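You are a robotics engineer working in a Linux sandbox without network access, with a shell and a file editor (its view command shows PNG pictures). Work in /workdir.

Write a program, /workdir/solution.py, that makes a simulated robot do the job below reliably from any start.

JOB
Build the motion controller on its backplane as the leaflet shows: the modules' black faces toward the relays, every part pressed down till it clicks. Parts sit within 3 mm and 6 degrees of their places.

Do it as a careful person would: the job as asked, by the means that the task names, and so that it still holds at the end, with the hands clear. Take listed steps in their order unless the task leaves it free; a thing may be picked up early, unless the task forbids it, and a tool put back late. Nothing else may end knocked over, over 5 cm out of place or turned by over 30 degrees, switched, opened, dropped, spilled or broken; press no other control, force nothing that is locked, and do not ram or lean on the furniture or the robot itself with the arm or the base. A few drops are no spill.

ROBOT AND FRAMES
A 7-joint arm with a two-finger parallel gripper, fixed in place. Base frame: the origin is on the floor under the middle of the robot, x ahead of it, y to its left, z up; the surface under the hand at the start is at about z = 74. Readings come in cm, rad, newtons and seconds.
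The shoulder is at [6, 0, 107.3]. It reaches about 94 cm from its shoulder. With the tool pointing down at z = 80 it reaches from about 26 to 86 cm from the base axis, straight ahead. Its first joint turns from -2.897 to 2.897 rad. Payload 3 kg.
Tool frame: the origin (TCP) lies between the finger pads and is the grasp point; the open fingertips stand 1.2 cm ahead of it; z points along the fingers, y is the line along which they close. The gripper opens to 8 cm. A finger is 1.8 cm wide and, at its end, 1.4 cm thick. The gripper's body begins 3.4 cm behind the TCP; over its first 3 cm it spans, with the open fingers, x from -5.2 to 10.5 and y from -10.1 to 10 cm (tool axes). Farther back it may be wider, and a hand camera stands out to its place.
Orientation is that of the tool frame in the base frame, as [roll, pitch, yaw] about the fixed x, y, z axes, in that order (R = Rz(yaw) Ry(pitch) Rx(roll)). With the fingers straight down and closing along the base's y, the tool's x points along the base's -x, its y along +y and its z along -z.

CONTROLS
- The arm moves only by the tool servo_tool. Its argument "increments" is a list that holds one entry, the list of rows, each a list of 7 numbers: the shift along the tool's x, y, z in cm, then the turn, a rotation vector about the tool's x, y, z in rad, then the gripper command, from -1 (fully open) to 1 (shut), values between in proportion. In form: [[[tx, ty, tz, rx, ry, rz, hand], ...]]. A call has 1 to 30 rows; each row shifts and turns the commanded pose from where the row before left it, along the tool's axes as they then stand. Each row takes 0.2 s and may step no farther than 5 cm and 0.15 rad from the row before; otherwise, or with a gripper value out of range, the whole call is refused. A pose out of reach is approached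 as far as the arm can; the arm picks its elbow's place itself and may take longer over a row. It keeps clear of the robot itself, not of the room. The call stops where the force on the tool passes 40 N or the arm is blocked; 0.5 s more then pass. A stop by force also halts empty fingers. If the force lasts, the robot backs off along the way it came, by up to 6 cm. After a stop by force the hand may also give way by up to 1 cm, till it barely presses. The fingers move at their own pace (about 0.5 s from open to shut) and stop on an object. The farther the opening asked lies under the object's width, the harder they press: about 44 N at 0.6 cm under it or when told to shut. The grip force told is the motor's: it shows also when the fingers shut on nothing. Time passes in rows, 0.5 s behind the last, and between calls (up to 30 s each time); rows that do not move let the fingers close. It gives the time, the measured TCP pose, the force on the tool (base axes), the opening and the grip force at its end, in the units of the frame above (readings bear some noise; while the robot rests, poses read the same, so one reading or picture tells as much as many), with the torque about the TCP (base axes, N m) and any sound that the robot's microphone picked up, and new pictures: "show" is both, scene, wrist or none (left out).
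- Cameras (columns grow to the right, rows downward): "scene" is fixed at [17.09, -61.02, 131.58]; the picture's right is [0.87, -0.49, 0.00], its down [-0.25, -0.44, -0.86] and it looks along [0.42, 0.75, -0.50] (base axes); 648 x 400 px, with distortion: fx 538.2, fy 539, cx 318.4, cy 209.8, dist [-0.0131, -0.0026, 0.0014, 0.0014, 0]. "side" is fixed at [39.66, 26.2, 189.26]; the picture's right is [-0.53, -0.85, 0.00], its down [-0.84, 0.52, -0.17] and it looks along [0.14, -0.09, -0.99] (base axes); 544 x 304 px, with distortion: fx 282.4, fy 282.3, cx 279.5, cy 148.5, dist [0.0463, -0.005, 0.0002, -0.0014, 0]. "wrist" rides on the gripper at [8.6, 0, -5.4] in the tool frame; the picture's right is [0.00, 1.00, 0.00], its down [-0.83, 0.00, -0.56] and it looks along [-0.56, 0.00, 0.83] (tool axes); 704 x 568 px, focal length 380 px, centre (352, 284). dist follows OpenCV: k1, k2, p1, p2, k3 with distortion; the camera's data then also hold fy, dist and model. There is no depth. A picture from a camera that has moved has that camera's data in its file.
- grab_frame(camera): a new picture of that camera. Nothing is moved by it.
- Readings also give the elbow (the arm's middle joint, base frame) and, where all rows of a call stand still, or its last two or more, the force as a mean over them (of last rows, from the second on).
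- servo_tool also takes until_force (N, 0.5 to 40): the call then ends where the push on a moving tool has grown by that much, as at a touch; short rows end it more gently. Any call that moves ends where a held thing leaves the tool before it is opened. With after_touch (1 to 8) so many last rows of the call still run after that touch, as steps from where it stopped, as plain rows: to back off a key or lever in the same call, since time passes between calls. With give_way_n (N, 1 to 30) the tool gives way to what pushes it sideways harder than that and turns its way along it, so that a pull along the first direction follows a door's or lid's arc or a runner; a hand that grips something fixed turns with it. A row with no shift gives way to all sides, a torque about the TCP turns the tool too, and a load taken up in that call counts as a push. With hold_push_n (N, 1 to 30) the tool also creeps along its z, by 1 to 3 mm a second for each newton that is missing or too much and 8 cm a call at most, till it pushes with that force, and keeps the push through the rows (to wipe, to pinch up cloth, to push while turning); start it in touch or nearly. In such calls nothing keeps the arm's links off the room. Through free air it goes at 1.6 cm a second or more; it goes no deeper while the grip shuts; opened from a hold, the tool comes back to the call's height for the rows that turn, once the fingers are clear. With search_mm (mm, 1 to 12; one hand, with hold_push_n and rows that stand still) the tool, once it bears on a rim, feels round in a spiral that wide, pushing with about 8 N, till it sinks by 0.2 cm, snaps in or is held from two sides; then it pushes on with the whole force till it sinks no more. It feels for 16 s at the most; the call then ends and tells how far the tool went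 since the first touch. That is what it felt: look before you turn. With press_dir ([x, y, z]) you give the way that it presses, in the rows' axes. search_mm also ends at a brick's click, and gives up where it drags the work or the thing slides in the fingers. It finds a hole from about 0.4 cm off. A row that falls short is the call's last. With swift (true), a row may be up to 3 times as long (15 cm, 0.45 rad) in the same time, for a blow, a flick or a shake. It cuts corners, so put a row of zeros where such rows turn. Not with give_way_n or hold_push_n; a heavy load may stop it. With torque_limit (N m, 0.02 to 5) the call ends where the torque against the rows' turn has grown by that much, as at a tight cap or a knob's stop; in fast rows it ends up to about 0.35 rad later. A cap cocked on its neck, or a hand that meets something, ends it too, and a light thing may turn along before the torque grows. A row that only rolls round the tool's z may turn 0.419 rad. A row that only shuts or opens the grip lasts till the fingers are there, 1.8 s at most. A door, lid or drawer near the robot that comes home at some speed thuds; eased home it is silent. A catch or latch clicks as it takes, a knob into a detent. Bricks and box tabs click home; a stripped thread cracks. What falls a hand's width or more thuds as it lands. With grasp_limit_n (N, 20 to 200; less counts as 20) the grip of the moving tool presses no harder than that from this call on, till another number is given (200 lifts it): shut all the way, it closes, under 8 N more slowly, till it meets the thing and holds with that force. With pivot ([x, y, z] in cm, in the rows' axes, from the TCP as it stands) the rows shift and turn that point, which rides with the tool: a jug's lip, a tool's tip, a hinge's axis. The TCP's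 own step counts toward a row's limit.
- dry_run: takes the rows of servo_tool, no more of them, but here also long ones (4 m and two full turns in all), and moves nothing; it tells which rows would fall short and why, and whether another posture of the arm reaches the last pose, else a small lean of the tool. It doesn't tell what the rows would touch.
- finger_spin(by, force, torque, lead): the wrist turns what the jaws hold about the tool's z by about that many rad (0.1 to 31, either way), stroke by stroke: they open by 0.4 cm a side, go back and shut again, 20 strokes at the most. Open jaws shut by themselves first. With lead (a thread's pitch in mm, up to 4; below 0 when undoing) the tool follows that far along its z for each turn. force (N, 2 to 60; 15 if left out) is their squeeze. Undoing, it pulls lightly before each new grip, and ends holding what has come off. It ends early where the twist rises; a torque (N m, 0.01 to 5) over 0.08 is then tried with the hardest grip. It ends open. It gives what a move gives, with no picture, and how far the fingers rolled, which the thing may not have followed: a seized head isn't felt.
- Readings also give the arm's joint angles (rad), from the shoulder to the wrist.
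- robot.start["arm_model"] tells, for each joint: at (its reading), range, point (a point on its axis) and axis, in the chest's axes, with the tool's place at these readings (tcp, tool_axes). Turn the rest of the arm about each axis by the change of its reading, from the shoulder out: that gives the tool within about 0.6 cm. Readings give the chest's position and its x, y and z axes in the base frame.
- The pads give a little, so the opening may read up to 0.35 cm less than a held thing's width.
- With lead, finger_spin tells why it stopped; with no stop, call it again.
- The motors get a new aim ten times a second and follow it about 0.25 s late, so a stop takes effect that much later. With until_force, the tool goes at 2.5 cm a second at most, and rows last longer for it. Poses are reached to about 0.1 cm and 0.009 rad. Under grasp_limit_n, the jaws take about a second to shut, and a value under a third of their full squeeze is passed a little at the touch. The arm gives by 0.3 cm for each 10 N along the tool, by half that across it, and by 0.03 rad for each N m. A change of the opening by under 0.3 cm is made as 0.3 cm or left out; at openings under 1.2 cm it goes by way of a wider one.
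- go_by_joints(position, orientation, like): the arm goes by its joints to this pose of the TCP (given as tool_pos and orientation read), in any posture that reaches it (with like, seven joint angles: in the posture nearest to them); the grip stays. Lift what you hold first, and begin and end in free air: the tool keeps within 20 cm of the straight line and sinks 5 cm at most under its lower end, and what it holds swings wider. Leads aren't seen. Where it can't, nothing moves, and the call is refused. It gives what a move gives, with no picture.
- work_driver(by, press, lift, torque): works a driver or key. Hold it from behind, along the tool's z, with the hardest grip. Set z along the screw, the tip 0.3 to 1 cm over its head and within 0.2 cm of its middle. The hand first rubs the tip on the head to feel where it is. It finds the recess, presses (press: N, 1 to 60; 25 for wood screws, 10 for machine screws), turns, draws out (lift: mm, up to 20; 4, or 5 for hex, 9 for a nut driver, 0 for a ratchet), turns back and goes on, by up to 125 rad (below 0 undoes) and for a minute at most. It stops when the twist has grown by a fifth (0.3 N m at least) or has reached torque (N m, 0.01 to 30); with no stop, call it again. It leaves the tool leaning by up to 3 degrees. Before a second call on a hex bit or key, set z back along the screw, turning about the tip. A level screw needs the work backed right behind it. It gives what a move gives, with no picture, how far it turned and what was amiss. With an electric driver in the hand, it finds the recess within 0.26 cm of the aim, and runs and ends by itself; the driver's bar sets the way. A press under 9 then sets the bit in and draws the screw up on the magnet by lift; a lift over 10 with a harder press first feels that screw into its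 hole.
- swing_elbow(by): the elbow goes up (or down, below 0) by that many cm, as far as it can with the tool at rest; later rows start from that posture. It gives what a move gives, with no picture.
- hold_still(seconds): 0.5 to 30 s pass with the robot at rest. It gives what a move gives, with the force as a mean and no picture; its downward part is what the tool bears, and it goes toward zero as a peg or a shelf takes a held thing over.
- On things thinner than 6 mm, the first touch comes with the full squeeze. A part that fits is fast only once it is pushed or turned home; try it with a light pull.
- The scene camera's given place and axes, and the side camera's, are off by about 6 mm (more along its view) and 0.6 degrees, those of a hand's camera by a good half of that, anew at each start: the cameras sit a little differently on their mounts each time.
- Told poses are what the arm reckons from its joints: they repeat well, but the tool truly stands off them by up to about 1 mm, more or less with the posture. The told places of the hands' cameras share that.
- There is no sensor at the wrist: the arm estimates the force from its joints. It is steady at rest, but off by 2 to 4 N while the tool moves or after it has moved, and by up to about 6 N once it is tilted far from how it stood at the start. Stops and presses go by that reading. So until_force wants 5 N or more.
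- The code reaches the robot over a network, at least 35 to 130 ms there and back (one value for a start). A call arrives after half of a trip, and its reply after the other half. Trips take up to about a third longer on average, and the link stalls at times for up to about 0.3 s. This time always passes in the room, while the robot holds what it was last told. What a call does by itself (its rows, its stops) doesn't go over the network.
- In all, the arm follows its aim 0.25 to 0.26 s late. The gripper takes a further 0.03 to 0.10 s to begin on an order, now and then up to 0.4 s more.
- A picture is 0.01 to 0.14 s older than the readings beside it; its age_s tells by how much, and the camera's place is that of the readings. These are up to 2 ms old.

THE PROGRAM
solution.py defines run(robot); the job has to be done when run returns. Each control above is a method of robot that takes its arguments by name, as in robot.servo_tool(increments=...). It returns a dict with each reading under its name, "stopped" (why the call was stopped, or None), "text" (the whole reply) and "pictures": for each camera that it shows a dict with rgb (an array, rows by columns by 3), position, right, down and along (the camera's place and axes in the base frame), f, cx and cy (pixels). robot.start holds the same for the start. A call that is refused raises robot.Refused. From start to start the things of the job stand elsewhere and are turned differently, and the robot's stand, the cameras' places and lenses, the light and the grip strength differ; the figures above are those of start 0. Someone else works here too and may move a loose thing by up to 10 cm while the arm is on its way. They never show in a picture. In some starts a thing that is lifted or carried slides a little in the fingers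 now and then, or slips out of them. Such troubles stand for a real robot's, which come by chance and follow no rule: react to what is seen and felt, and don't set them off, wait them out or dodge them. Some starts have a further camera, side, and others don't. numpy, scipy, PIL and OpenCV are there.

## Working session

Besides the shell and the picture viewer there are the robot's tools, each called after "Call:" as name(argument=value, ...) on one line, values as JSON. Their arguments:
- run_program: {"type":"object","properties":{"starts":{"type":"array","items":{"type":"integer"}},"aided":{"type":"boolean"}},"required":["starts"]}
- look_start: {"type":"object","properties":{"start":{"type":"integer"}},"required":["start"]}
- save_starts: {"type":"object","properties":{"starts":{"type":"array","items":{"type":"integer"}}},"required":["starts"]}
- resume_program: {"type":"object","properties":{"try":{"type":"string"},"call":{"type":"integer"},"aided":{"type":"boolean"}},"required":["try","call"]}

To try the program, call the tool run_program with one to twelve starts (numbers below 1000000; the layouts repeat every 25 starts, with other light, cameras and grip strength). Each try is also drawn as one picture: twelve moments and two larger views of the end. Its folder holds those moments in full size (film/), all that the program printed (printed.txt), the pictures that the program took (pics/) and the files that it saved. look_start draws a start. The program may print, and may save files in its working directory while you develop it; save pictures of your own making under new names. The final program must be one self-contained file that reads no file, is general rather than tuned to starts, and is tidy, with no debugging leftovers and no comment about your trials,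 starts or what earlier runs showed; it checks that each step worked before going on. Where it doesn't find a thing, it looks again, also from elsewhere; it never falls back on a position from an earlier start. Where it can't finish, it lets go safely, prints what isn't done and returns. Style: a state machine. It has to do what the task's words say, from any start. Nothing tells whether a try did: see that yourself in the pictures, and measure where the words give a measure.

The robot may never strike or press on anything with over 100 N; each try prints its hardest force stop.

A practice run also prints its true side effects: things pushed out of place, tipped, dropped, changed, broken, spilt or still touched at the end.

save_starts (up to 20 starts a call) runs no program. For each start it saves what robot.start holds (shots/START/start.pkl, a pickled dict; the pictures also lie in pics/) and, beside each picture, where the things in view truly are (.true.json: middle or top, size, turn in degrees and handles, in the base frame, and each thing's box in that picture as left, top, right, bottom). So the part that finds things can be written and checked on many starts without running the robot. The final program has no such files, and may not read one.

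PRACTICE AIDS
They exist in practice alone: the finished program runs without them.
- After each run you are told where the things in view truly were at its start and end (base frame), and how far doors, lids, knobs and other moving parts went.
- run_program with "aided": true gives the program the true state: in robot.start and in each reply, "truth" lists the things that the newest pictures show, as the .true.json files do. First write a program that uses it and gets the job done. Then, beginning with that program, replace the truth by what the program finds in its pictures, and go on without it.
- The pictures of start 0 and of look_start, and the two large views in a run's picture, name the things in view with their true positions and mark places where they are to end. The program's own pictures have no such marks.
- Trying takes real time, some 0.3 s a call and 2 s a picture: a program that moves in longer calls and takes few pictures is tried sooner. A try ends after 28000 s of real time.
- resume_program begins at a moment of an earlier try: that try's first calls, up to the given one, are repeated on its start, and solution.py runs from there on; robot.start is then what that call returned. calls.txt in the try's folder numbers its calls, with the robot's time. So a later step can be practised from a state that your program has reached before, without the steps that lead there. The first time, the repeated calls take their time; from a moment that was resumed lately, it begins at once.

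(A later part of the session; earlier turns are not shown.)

View /workdir/view/a.png

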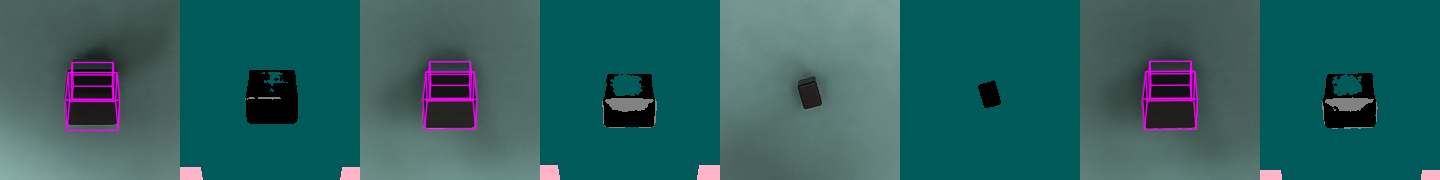

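```bash
cd /workdir && wc -l src/*.py && cat src/a_model.py
```

```text
  265 src/a_model.py
  243 src/b_arm.py
  455 src/c_vision.py
  476 src/d_plan.py
   70 src/dev.py
  303 src/e_machine.py
    1 src/stop.py
 1813 total
"""Builds the motion controller on its backplane, in the order of the leaflet.

The parts lie on their sides.  Each one is found with the hand camera, moved to a free
spot if it cannot be taken where it lies, picked up with a leaning hand and stood upright,
taken again from above, and pressed into its seat till it clicks.  A state machine chooses
every step from what was last seen and felt.

Lengths are in cm, angles in rad; a pose is a 4 x 4 matrix.
"""
import enum
import functools
import itertools
import math

import cv2
import numpy as np
from scipy.spatial.transform import Rotation

# ---------------------------------------------------------------------------- geometry

X, Y, Z = np.eye(3)
DEG = math.pi / 180
CORNERS = np.array(list(itertools.product((-1.0, 1.0), repeat=3)))


def pose(rot=None, at=(0, 0, 0)):
    out = np.eye(4)
    if rot is not None:
        out[:3, :3] = rot
    out[:3, 3] = at
    return out


def spin(vector):
    return cv2.Rodrigues(np.asarray(vector, float))[0]


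def spin_of(rot):
    return Rotation.from_matrix(rot).as_rotvec()


def turned(axis, angle):
    return pose(spin(axis * angle))


def shifted(vector):
    return pose(at=vector)


def inverse(frame):
    return np.linalg.inv(frame)


def moved(frame, points):
    return np.asarray(points, float) @ frame[:3, :3].T + frame[:3, 3]


def wrap(angle, middle=0.0):
    return (angle - middle + math.pi) % (2 * math.pi) - math.pi + middle


def apart(a, b):
    """Distance and angle between two poses."""
    return (float(np.linalg.norm(a[:3, 3] - b[:3, 3])),
            float(np.linalg.norm(spin_of(a[:3, :3].T @ b[:3, :3]))))


def downward(yaw, tilt=0.0):
    """A tool that points down; a positive tilt raises its camera side."""
    return spin(Z * yaw) @ np.diag([-1.0, 1.0, -1.0]) @ spin(Y * tilt)


class Boxes:
    """A set of oriented boxes."""

    def __init__(self, middle=(), half=(), rot=None):
        self.middle = np.array(middle, float).reshape(-1, 3)
        self.half = np.array(half, float).reshape(-1, 3)
        self.rot = np.tile(np.eye(3), (len(self.half), 1, 1)) if rot is None else np.array(rot)

    @staticmethod
    def spanning(*spans):
        """Boxes along the axes, each given as (x0, x1, y0, y1, z0, z1)."""
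        spans = np.array(spans, float).reshape(-1, 3, 2)
        return Boxes(spans.mean(2), np.abs(spans[..., 1] - spans[..., 0]) / 2)

    def __add__(self, other):
        return Boxes(np.vstack([self.middle, other.middle]), np.vstack([self.half, other.half]),
                     np.vstack([self.rot, other.rot]))

    def __len__(self):
        return len(self.half)

    def at(self, frame):
        return Boxes(moved(frame, self.middle), self.half, frame[:3, :3] @ self.rot)

    def grown(self, by):
        return Boxes(self.middle, self.half + by, self.rot)

    def corners(self):
        return self.middle[:, None] + (CORNERS * self.half[:, None]) @ self.rot.transpose(0, 2, 1)

    def local(self, points):
        """Points in the frame of each box: [box, point, 3]."""
        return (points[None] - self.middle[:, None]) @ self.rot

    def distances(self, points):
        """Distance of each point from each box: [box, point]."""
        outside = np.maximum(np.abs(self.local(points)) - self.half[:, None], 0)
        return np.sqrt((outside * outside).sum(2))

    def hide(self, points, eye):
        """Which points lie behind a box, as seen from the eye."""
        if not len(self):
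            return np.zeros(len(points), bool)
        start = self.local(points)
        way = self.local(eye[None]) - start + 1e-9
        a, b = (-self.half[:, None] - start) / way, (self.half[:, None] - start) / way
        enter, leave = np.minimum(a, b).max(2), np.maximum(a, b).min(2)
        return ((leave > np.maximum(enter, 0)) & (enter < 1)).any(0)


def block(x, y, z0, z1, at=(0.0, 0.0)):
    """The span of a box, x wide and y deep, that stands on z0."""
    return (at[0] - x / 2, at[0] + x / 2, at[1] - y / 2, at[1] + y / 2, z0, z1)


class Edges:
    """Points along straight edges, with the direction of the edge at each."""

    def __init__(self, lines, spacing):
        points, ways = [], []
        for a, b in np.array(lines, float):
            length = np.linalg.norm(b - a)
            count = int(np.clip(length / spacing, 2, 24))
            end = min(0.15 / length, 0.3)
            points.append(a + np.linspace(end, 1 - end, count)[:, None] * (b - a))
            ways.append(np.tile((b - a) / length, (count, 1)))
        self.points, self.ways = np.vstack(points), np.vstack(ways)


def outline(x, y, z, at=(0.0, 0.0)):
    ring = [(at[0] + i * x / 2, at[1] + j * y / 2, z) for i, j in ((-1, -1), (1, -1), (1, 1), (-1, 1))]
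    return list(zip(ring, ring[1:] + ring[:1]))


def box_lines(boxes):
    return [(c[i], c[i ^ bit]) for c in boxes.corners() for i in range(8) for bit in (1, 2, 4)
            if not i & bit]


def patch(xs, ys, zs):
    return np.array(list(itertools.product(*map(np.atleast_1d, (xs, ys, zs)))), float)


# ---------------------------------------------------------------------------- the kit

TABLE, BLACK, GREY, WHITE, BLUE, RED, YELLOW, GREEN, ORANGE, PURPLE, UNSEEN, METAL, GLARE = range(13)


class Shape:
    """A kind of part, standing upright on its origin as it does on the backplane.

    pieces: (span, colour), stacked along z; the last one is the body, which is gripped.
    marks:  (dark points, plain points beside them, face normal) that tell its sides apart.
    plug:   how deep it enters its seat.
    across: the axis along which the fingers close when they put it in.
    """

    def __init__(self, name, pieces, plug, across, marks=(), keyed=False):
        self.name, self.plug, self.across, self.marks, self.keyed = name, plug, across, marks, keyed
        self.boxes = Boxes.spanning(*[span for span, _ in pieces])
        self.colours = [colour for _, colour in pieces]
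        self.colour = self.colours[-1]
        self.corners = self.boxes.corners()
        self.size = np.ptp(self.corners.reshape(-1, 3), axis=0)
        self.middle = Z * self.size[2] / 2
        self.body_middle, self.body_size = self.boxes.middle[-1], 2 * self.boxes.half[-1]
        self.hull = Boxes(self.middle, self.size / 2)
        self.edges = Edges(box_lines(self.boxes), max(self.size) / 14)

    def gripped(self, across):
        """The middle and the size of the box that the pads meet when they close along an axis."""
        if abs(across[2]) < 0.5:
            return self.body_middle, self.body_size
        return self.middle, np.array([*2 * self.boxes.half[0, :2], self.size[2]])

    def resting(self, up, yaw, xy, floor):
        """The pose in which its axis `up` points up and its middle is over xy."""
        rot = spin(Z * yaw) @ (spin(np.cross(up, Z) * math.pi / 2) if abs(up[2]) < 0.5
                               else np.diag([1.0, up[2], up[2]]))
        height = floor + np.abs(up) @ self.size / 2
        return pose(rot, np.array([xy[0], xy[1], height]) - rot @ self.middle)


def module(name, width, colour):
    vents, across = np.array([3.4, 3.8, 4.2, 4.6]), np.linspace(-1.2, 1.2, 7)
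    along = np.linspace(-0.7, 0.7, 5)
    marks = [(patch(s * width / 2, across, vents), patch(s * width / 2, across, vents - 0.2), s * X)
             for s in (-1, 1)]
    marks.append((patch(along, -2.7, [2.5, 5.2]), patch(along, -2.7, [1.6, 1.9]), -Y))
    marks.append((patch(along, -2.18, 6.7), patch(along, 2.18, 6.7), Z))
    return Shape(name + " module", [(block(width, 5.4, 0, 6.7), colour)], 1.3, 1, marks, keyed=True)


def terminal_block(name, colour):
    holes = np.arange(-1.25, 1.3, 0.5)
    marks = [(patch(s * 0.7, holes, [1.82, 1.96]), patch(s * 0.7, holes, [1.3, 1.45]), s * X)
             for s in (-1, 1)]
    return Shape(name + " terminal block", [(block(1.0, 2.8, 0, 0.9), colour),
                                            (block(1.4, 3.4, 0.9, 2.7), colour)], 0.9, 1, marks)


MEMORY = Shape("memory block", [(block(1.2, 1.7, 0, 0.95), METAL),
                                (block(1.42, 1.92, 0.95, 2.76), BLACK)], 0.9, 1)
RELAY = Shape("relay", [(block(1.7, 0.12, 0, 0.7, (0, -0.74)), UNSEEN),
                        (block(1.7, 0.12, 0, 0.7, (0, 0.74)), UNSEEN),
                        (block(2.2, 2.8, 0.7, 1.1), BLACK),
                        (block(2.12, 2.72, 1.1, 4.1), ORANGE)], 0.7, 0)
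FUSE = Shape("fuse carrier", [(block(1.0, 2.2, 0, 1.2), BLACK),
                              (block(1.4, 2.6, 1.2, 3.1), PURPLE)], 1.2, 0)

# The backplane's frame: origin on the table under its middle, x along the row of bays,
# y from the relays toward the modules.  A module's black face is its -y face.
BAYS = [("supply", "blue", BLUE, 3.8, -9.8), ("processor", None, GREY, 4.4, -4.7),
        ("input", "white", WHITE, 2.4, -0.3), ("output", "red", RED, 2.4, 3.1),
        ("safety", "yellow", YELLOW, 2.4, 6.5), ("axis", "green", GREEN, 3.0, 10.2)]
RELAY_X, FUSE_X = (-10.0, -5.4, -0.8), (5.2, 9.8)
BAY_Y, SOCKET_Y = 3.2, -4.8
PLATE_TOP, RAIL_TOP, BAY_FLOOR, BAY_RIM, RELAY_RIM, FUSE_RIM = 0.3, 0.7, 0.8, 2.1, 1.6, 2.0
MODULE_TOP = BAY_FLOOR + 6.7


def leaflet_steps():
    """The seats in the leaflet's order, each as (shape, pose on the backplane)."""
    rims = [(module(name, width, colour), x, BAY_Y, BAY_RIM) for name, _, colour, width, x in BAYS]
    rims += [(terminal_block(word, colour) if word else MEMORY, x, BAY_Y, MODULE_TOP)
             for _, word, colour, _, x in BAYS]
    rims += [(RELAY, x, SOCKET_Y, RELAY_RIM) for x in RELAY_X]
    rims += [(FUSE, x, SOCKET_Y, FUSE_RIM) for x in FUSE_X]
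    return [(shape, shifted([x, y, rim - shape.plug])) for shape, x, y, rim in rims]


PLATE_BOXES = Boxes.spanning(block(28.9, 16.5, 0, PLATE_TOP + 0.2),
                             block(26.2, 7.2, 0, BAY_RIM, (0, BAY_Y)),
                             block(26.2, 4.2, 0, FUSE_RIM, (0, SOCKET_Y)))
PLATE_RELIEF = Boxes.spanning(
    block(26.1, 7.1, 0, RAIL_TOP - 0.1, (0, BAY_Y)), block(26.1, 4.1, 0, RAIL_TOP - 0.1, (0, SOCKET_Y)),
    *[block(0.5, 6.4, 0, BAY_RIM, (x + s * (width / 2 + 0.27), BAY_Y))
      for *_, width, x in BAYS for s in (-1, 1)],
    *[block(25.3, 0.5, 0, BAY_RIM, (-0.3, BAY_Y + s * 2.97)) for s in (-1, 1)],
    *[block(2.9, 2.9, 0, RELAY_RIM - 0.1, (x, SOCKET_Y)) for x in RELAY_X],
    *[block(1.95, 2.95, 0, FUSE_RIM - 0.1, (x, SOCKET_Y)) for x in FUSE_X])
PLATE_EDGES = Edges(
    outline(28.9, 16.5, PLATE_TOP - 0.04)
    + outline(26.2, 4.2, RAIL_TOP - 0.02, (0, SOCKET_Y))
    + [line for *_, width, x in BAYS for line in outline(width - 1.16, 3.44, BAY_FLOOR - 0.01, (x, 3.21))]
    + [line for *_, width, x in BAYS for line in outline(width + 0.18, 0.98, PLATE_TOP, (x, -1.19))]
    + [line for x in FUSE_X for line in outline(2.04, 3.04, FUSE_RIM, (x, SOCKET_Y + 0.01))], 0.45)
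TABLE_SPAN = (-70.0, 70.0, -42.0, 52.0)
LEAFLET_WIDTH, LEAFLET_HEIGHT, LEAFLET_LEAN = 42.3, 30.2, 30 * DEG
LEAFLET_SHEET = Boxes.spanning(block(LEAFLET_WIDTH, 0.3, 0, LEAFLET_HEIGHT, (0, 0.15))).at(
    turned(X, -LEAFLET_LEAN))
LEAFLET_BOXES = LEAFLET_SHEET + Boxes.spanning(block(LEAFLET_WIDTH, 18.0, 0, 0.4, (0, 9.0)),
                                               block(LEAFLET_WIDTH, 10.0, 0, 13.0, (0, 13.0)))
```

```bash
cd /workdir && cat src/b_arm.py
```

```text
# ---------------------------------------------------------------------------- the hand

FINGER_TIP, FULLY_OPEN, RELEASE_PLAY = 1.2, 8.0, 0.9
HAND_BODY = Boxes.spanning(
    (-2.2, 2.2, -10.1, 10.1, -5.0, -3.4), (-2.7, 2.7, -10.2, 10.2, -8.0, -4.8),
    (-3.2, 3.2, -10.2, 10.2, -11.0, -8.0), (-4.4, 4.4, -9.0, 10.3, -15.0, -10.8),
    (-5.25, -2.7, -1.6, 1.6, -8.2, -4.45), (2.8, 9.0, -0.6, 0.6, -10.0, -7.0)
) + Boxes([(9.3, 0, -6.6)], [(1.25, 1.4, 1.15)], [spin(Y * -0.597)])


def finger_boxes(opening):
    y = opening / 2
    return Boxes.spanning(*[span for s in (-1, 1) for span in (
        (-0.9, 0.9, s * y, s * (y + 1.4), -0.8, FINGER_TIP),
        (-1.0, 1.0, s * (y + 0.7), s * (y + 2.0), -1.7, -0.8),
        (-1.05, 1.05, s * (y + 1.0), s * (y + 2.6), -3.4, -1.7))])


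def hand_boxes(opening):
    return HAND_BODY + finger_boxes(opening)


def gaps(boxes, frames, obstacles, enough=4.0):
    """For each frame, the least gap between the boxes carried there and the obstacles."""
    out = np.full(len(frames), enough)
    if not len(obstacles) or not len(frames):
        return out
    middle = (frames[:, :3, :3] @ boxes.middle.T).transpose(0, 2, 1) + frames[:, None, :3, 3]
    reach = np.tile(np.linalg.norm(boxes.half, axis=1), len(frames))
    other, index = np.nonzero(obstacles.distances(middle.reshape(-1, 3)) < reach + enough)
    frame, own = np.divmod(index, len(boxes))
    back = obstacles.rot[other].transpose(0, 2, 1)
    rot = back @ frames[frame, :3, :3] @ boxes.rot[own]
    way = (back @ (middle[frame, own] - obstacles.middle[other])[..., None])[..., 0]
    a, b, size = obstacles.half[other], boxes.half[own], np.abs(rot)
    gap = np.maximum((np.abs(way) - a - (size @ b[..., None])[..., 0]).max(1),
                     (np.abs((way[:, None] @ rot)[:, 0]) - b - (a[:, None] @ size)[:, 0]).max(1))
    for i, j in itertools.product(range(3), repeat=2):
        k, l, m, n = (i + 1) % 3, (i + 2) % 3, (j + 1) % 3, (j + 2) % 3
        span = (np.abs(way[:, l] * rot[:, k, j] - way[:, k] * rot[:, l, j])
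                - a[:, k] * size[:, l, j] - a[:, l] * size[:, k, j]
                - b[:, m] * size[:, i, n] - b[:, n] * size[:, i, m])
        length = np.hypot(rot[:, k, j], rot[:, l, j])
        gap = np.maximum(gap, np.where(length > 0.05, span / np.maximum(length, 0.05), -np.inf))
    np.minimum.at(out, frame, gap)
    return out


def lowest(boxes, frames):
    """For each frame, the height of the lowest corner of the boxes carried there."""
    return (frames[..., 2, :3] @ boxes.corners().reshape(-1, 3).T).min(-1) + frames[..., 2, 3]


# ---------------------------------------------------------------------------- the arm

def tool_pose(reading):
    return pose(Rotation.from_euler("xyz", reading["orientation"]).as_matrix(), reading["tool_pos"])


class Kinematics:
    """Predicts the arm's posture, with the elbow up, for poses of the tool.

    The wrist is kept bent and not swung far: through the straight posture it would flip over.
    """

    STRETCHED, WRIST_BEND, WRIST_SWING = 0.47, 0.15, 1.9
    LINK_RADII = np.array([5.5, 6.0, 5.0, 5.2, 5.0, 6.0, 6.0, 6.5])

    def __init__(self, start):
        model = start["arm_model"]
        chest = pose(np.array(start["chest axes"]).T, start["chest position"])
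        self.at = np.array(model["at"])
        self.low, self.high = np.array(model["range"]).T
        self.points = moved(chest, model["point"])
        axes = np.array(model["axis"]) @ chest[:3, :3].T
        self.axes = axes / np.linalg.norm(axes, axis=1)[:, None]
        self.tool = tool_pose(start)
        self.shoulder = self.points[0]
        self.roll_middle = (self.low[6] + self.high[6]) / 2

    def forward(self, joints):
        """Tool poses, and a point on each joint's axis with that axis."""
        frame = np.tile(np.eye(4), (len(joints), 1, 1))
        points, axes = [], []
        for point, axis, angle in zip(self.points, self.axes, (joints - self.at).T):
            points.append(frame[:, :3, :3] @ point + frame[:, :3, 3])
            axes.append(frame[:, :3, :3] @ axis)
            cross = np.cross(np.eye(3), axis)
            step = np.tile(np.eye(4), (len(joints), 1, 1))
            step[:, :3, :3] += (np.sin(angle)[:, None, None] * cross
                                + (1 - np.cos(angle))[:, None, None] * (cross @ cross))
            step[:, :3, 3] = point - step[:, :3, :3] @ point
            frame = frame @ step
        return frame @ self.tool, np.stack(points, 1), np.stack(axes, 1)

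    def solve(self, frames):
        """Joint angles for each frame, and how far they stay from their limits (< 0: no way)."""
        way = frames[:, :3, 3] - 21 * frames[:, :3, 2] - self.shoulder
        bearing = np.arctan2(way[:, 1], way[:, 0])
        joints = np.tile([0.0, 0.6, 0.0, 1.9, 0.0, 0.7, 0.0], (len(frames), 1))
        joints[:, 0] = bearing
        joints[:, 6] = bearing - np.arctan2(-frames[:, 1, 0] - frames[:, 0, 1],
                                            frames[:, 1, 1] - frames[:, 0, 0])
        free = [0, 1, 3, 4, 5, 6]
        for _ in range(24):
            tool, points, axes = self.forward(joints)
            error = np.hstack([frames[:, :3, 3] - tool[:, :3, 3],
                               20 * spin_of(frames[:, :3, :3] @ tool[:, :3, :3].transpose(0, 2, 1))])
            slope = np.concatenate([np.cross(axes, tool[:, None, :3, 3] - points), 20 * axes], 2)[:, free]
            step = np.linalg.solve(slope @ slope.transpose(0, 2, 1) + 0.3 * np.eye(6),
                                   slope @ error[..., None])[..., 0]
            joints[:, free] += step / np.maximum(np.abs(step).max(1, keepdims=True) / 0.4, 1)
            joints[:, 3] = np.maximum(joints[:, 3], self.STRETCHED + 0.04)
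            if np.abs(step).max() < 1e-3:
                break
        joints[:, 6] = wrap(joints[:, 6], self.roll_middle)
        room = np.minimum(joints - self.low, self.high - joints).min(1)
        room = np.min([room, joints[:, 3] - self.STRETCHED + 0.15, joints[:, 5] - self.WRIST_BEND,
                       self.WRIST_SWING - np.abs(joints[:, 4])], axis=0)
        return joints, np.where(np.linalg.norm(error, axis=1) < 0.1, room, -1.0)

    def link_gaps(self, joints, obstacles, floor):
        """The least gap between the wrist and forearm, taken as balls, and their surroundings."""
        tool, points, axes = self.forward(joints)
        elbow, wrist, side = points[:, 3], points[:, 4], axes[:, 5]
        balls = [wrist, wrist + 7.5 * side]
        balls += [tool[:, :3, 3] - back * tool[:, :3, 2] for back in (16, 21, 25)]
        balls += [wrist + share * (elbow - wrist) + out * side
                  for share, out in ((0.2, 7), (0.4, 4), (0.6, 0))]
        balls = np.stack(balls, 1)
        near = obstacles.distances(balls.reshape(-1, 3)).min(0).reshape(balls.shape[:2])
        return (np.minimum(near, balls[..., 2] - floor) - self.LINK_RADII).min(1)

    def to_polar(self, frame, roll):
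        """A tool pose as (radius, bearing, height, lean x, lean y, twist) about the first joint.

        Of the twists that differ by whole turns, it gives the one that goes with that roll of
        the last joint, so that a straight line in these numbers keeps off the joint's stops.
        """
        way = frame[:3, 3] - self.shoulder
        bearing = math.atan2(way[1], way[0])
        rot = spin(Z * -bearing) @ frame[:3, :3]
        axis = np.cross(-Z, rot[:, 2])
        lean = axis / max(np.linalg.norm(axis), 1e-9) * math.acos(np.clip(-rot[2, 2], -1, 1))
        flat = spin(-lean) @ rot
        twist = wrap(math.atan2(-flat[0, 1], flat[1, 1]), -roll)
        return np.array([math.hypot(way[0], way[1]), bearing, frame[2, 3], lean[0], lean[1], twist])

    def from_polar(self, polar):
        radius, bearing, height, lean_x, lean_y, twist = polar
        around = spin(Z * bearing)
        return pose(around @ spin([lean_x, lean_y, 0]) @ downward(twist),
                    [*(self.shoulder + radius * around[:, 0])[:2], height])


def between(a, b, step, turn):
    """Poses on the straight way from a to b, without a."""
    distance, angle = apart(a, b)
    count = max(1, math.ceil(max(distance / step, angle / turn)))
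    rotation = spin_of(a[:3, :3].T @ b[:3, :3])
    return [pose(a[:3, :3] @ spin(rotation * s), a[:3, 3] + s * (b[:3, 3] - a[:3, 3]))
            for s in np.arange(1, count + 1) / count]


class Arm:
    """Sends poses to the robot and keeps its last reading."""

    MOST_ROWS = 30

    def __init__(self, robot):
        self.robot, self.reading = robot, robot.start
        self.grip = -1.0
        self.clicks = 0

    @property
    def pose(self):
        return tool_pose(self.reading)

    @property
    def joints(self):
        return np.array(self.reading["joint angles"])

    @property
    def width(self):
        return self.reading["width"]

    @property
    def opening(self):
        """The opening that the fingers are told to have."""
        return (1 - self.grip) * FULLY_OPEN / 2

    def note(self, reading):
        self.reading = reading
        heard = str(reading.get("heard", ""))
        self.clicks += "snap" in heard or "click" in heard
        return not reading["stopped"]

    def send(self, rows, **options):
        """Runs the rows; False if the robot stopped them."""
        rows = [[float(value) for value in row] + [self.grip] for row in rows]
        return self.note(self.robot.servo_tool(increments=[rows], show="none", **options))

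    def follow(self, way, step=4.0, **options):
        """Moves through the poses; False if the robot stopped on the way or fell short."""
        dense = [self.pose]
        for goal in way:
            dense += between(dense[-1], goal, step, 0.14)
        for first in range(1, len(dense), self.MOST_ROWS - 1):
            chunk = [self.pose] + between(self.pose, dense[first], 4.9, 0.148) + dense[first + 1:first + self.MOST_ROWS - 1]
            steps = [inverse(a) @ b for a, b in zip(chunk, chunk[1:])][:self.MOST_ROWS]
            if not self.send([[*s[:3, 3], *spin_of(s[:3, :3])] for s in steps], **options):
                return False
            distance, angle = apart(self.pose, chunk[-1])
            if distance > 1.5 or angle > 0.1:
                return False
        return True

    def creep(self, goal, force, step=0.5):
        """Moves slowly to the goal; False if something pushed back before."""
        return self.follow([goal], step, until_force=force)

    def settle_at(self, goal):
        """Takes out what is left of the error after a move."""
        for _ in range(2):
            distance, angle = apart(self.pose, goal)
            if distance < 0.04 and angle < 0.008:
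                break
            self.follow([goal], 0.5)

    def want_opening(self, opening):
        self.grip = float(np.clip(1 - 2 * opening / FULLY_OPEN, -1, 1))

    def open_to(self, opening):
        self.want_opening(opening)
        self.send([np.zeros(6)])

    def shut(self):
        self.open_to(0.0)

    def press(self, force, rows, **options):
        return self.send([np.zeros(6)] * rows, hold_push_n=force, **options)
```

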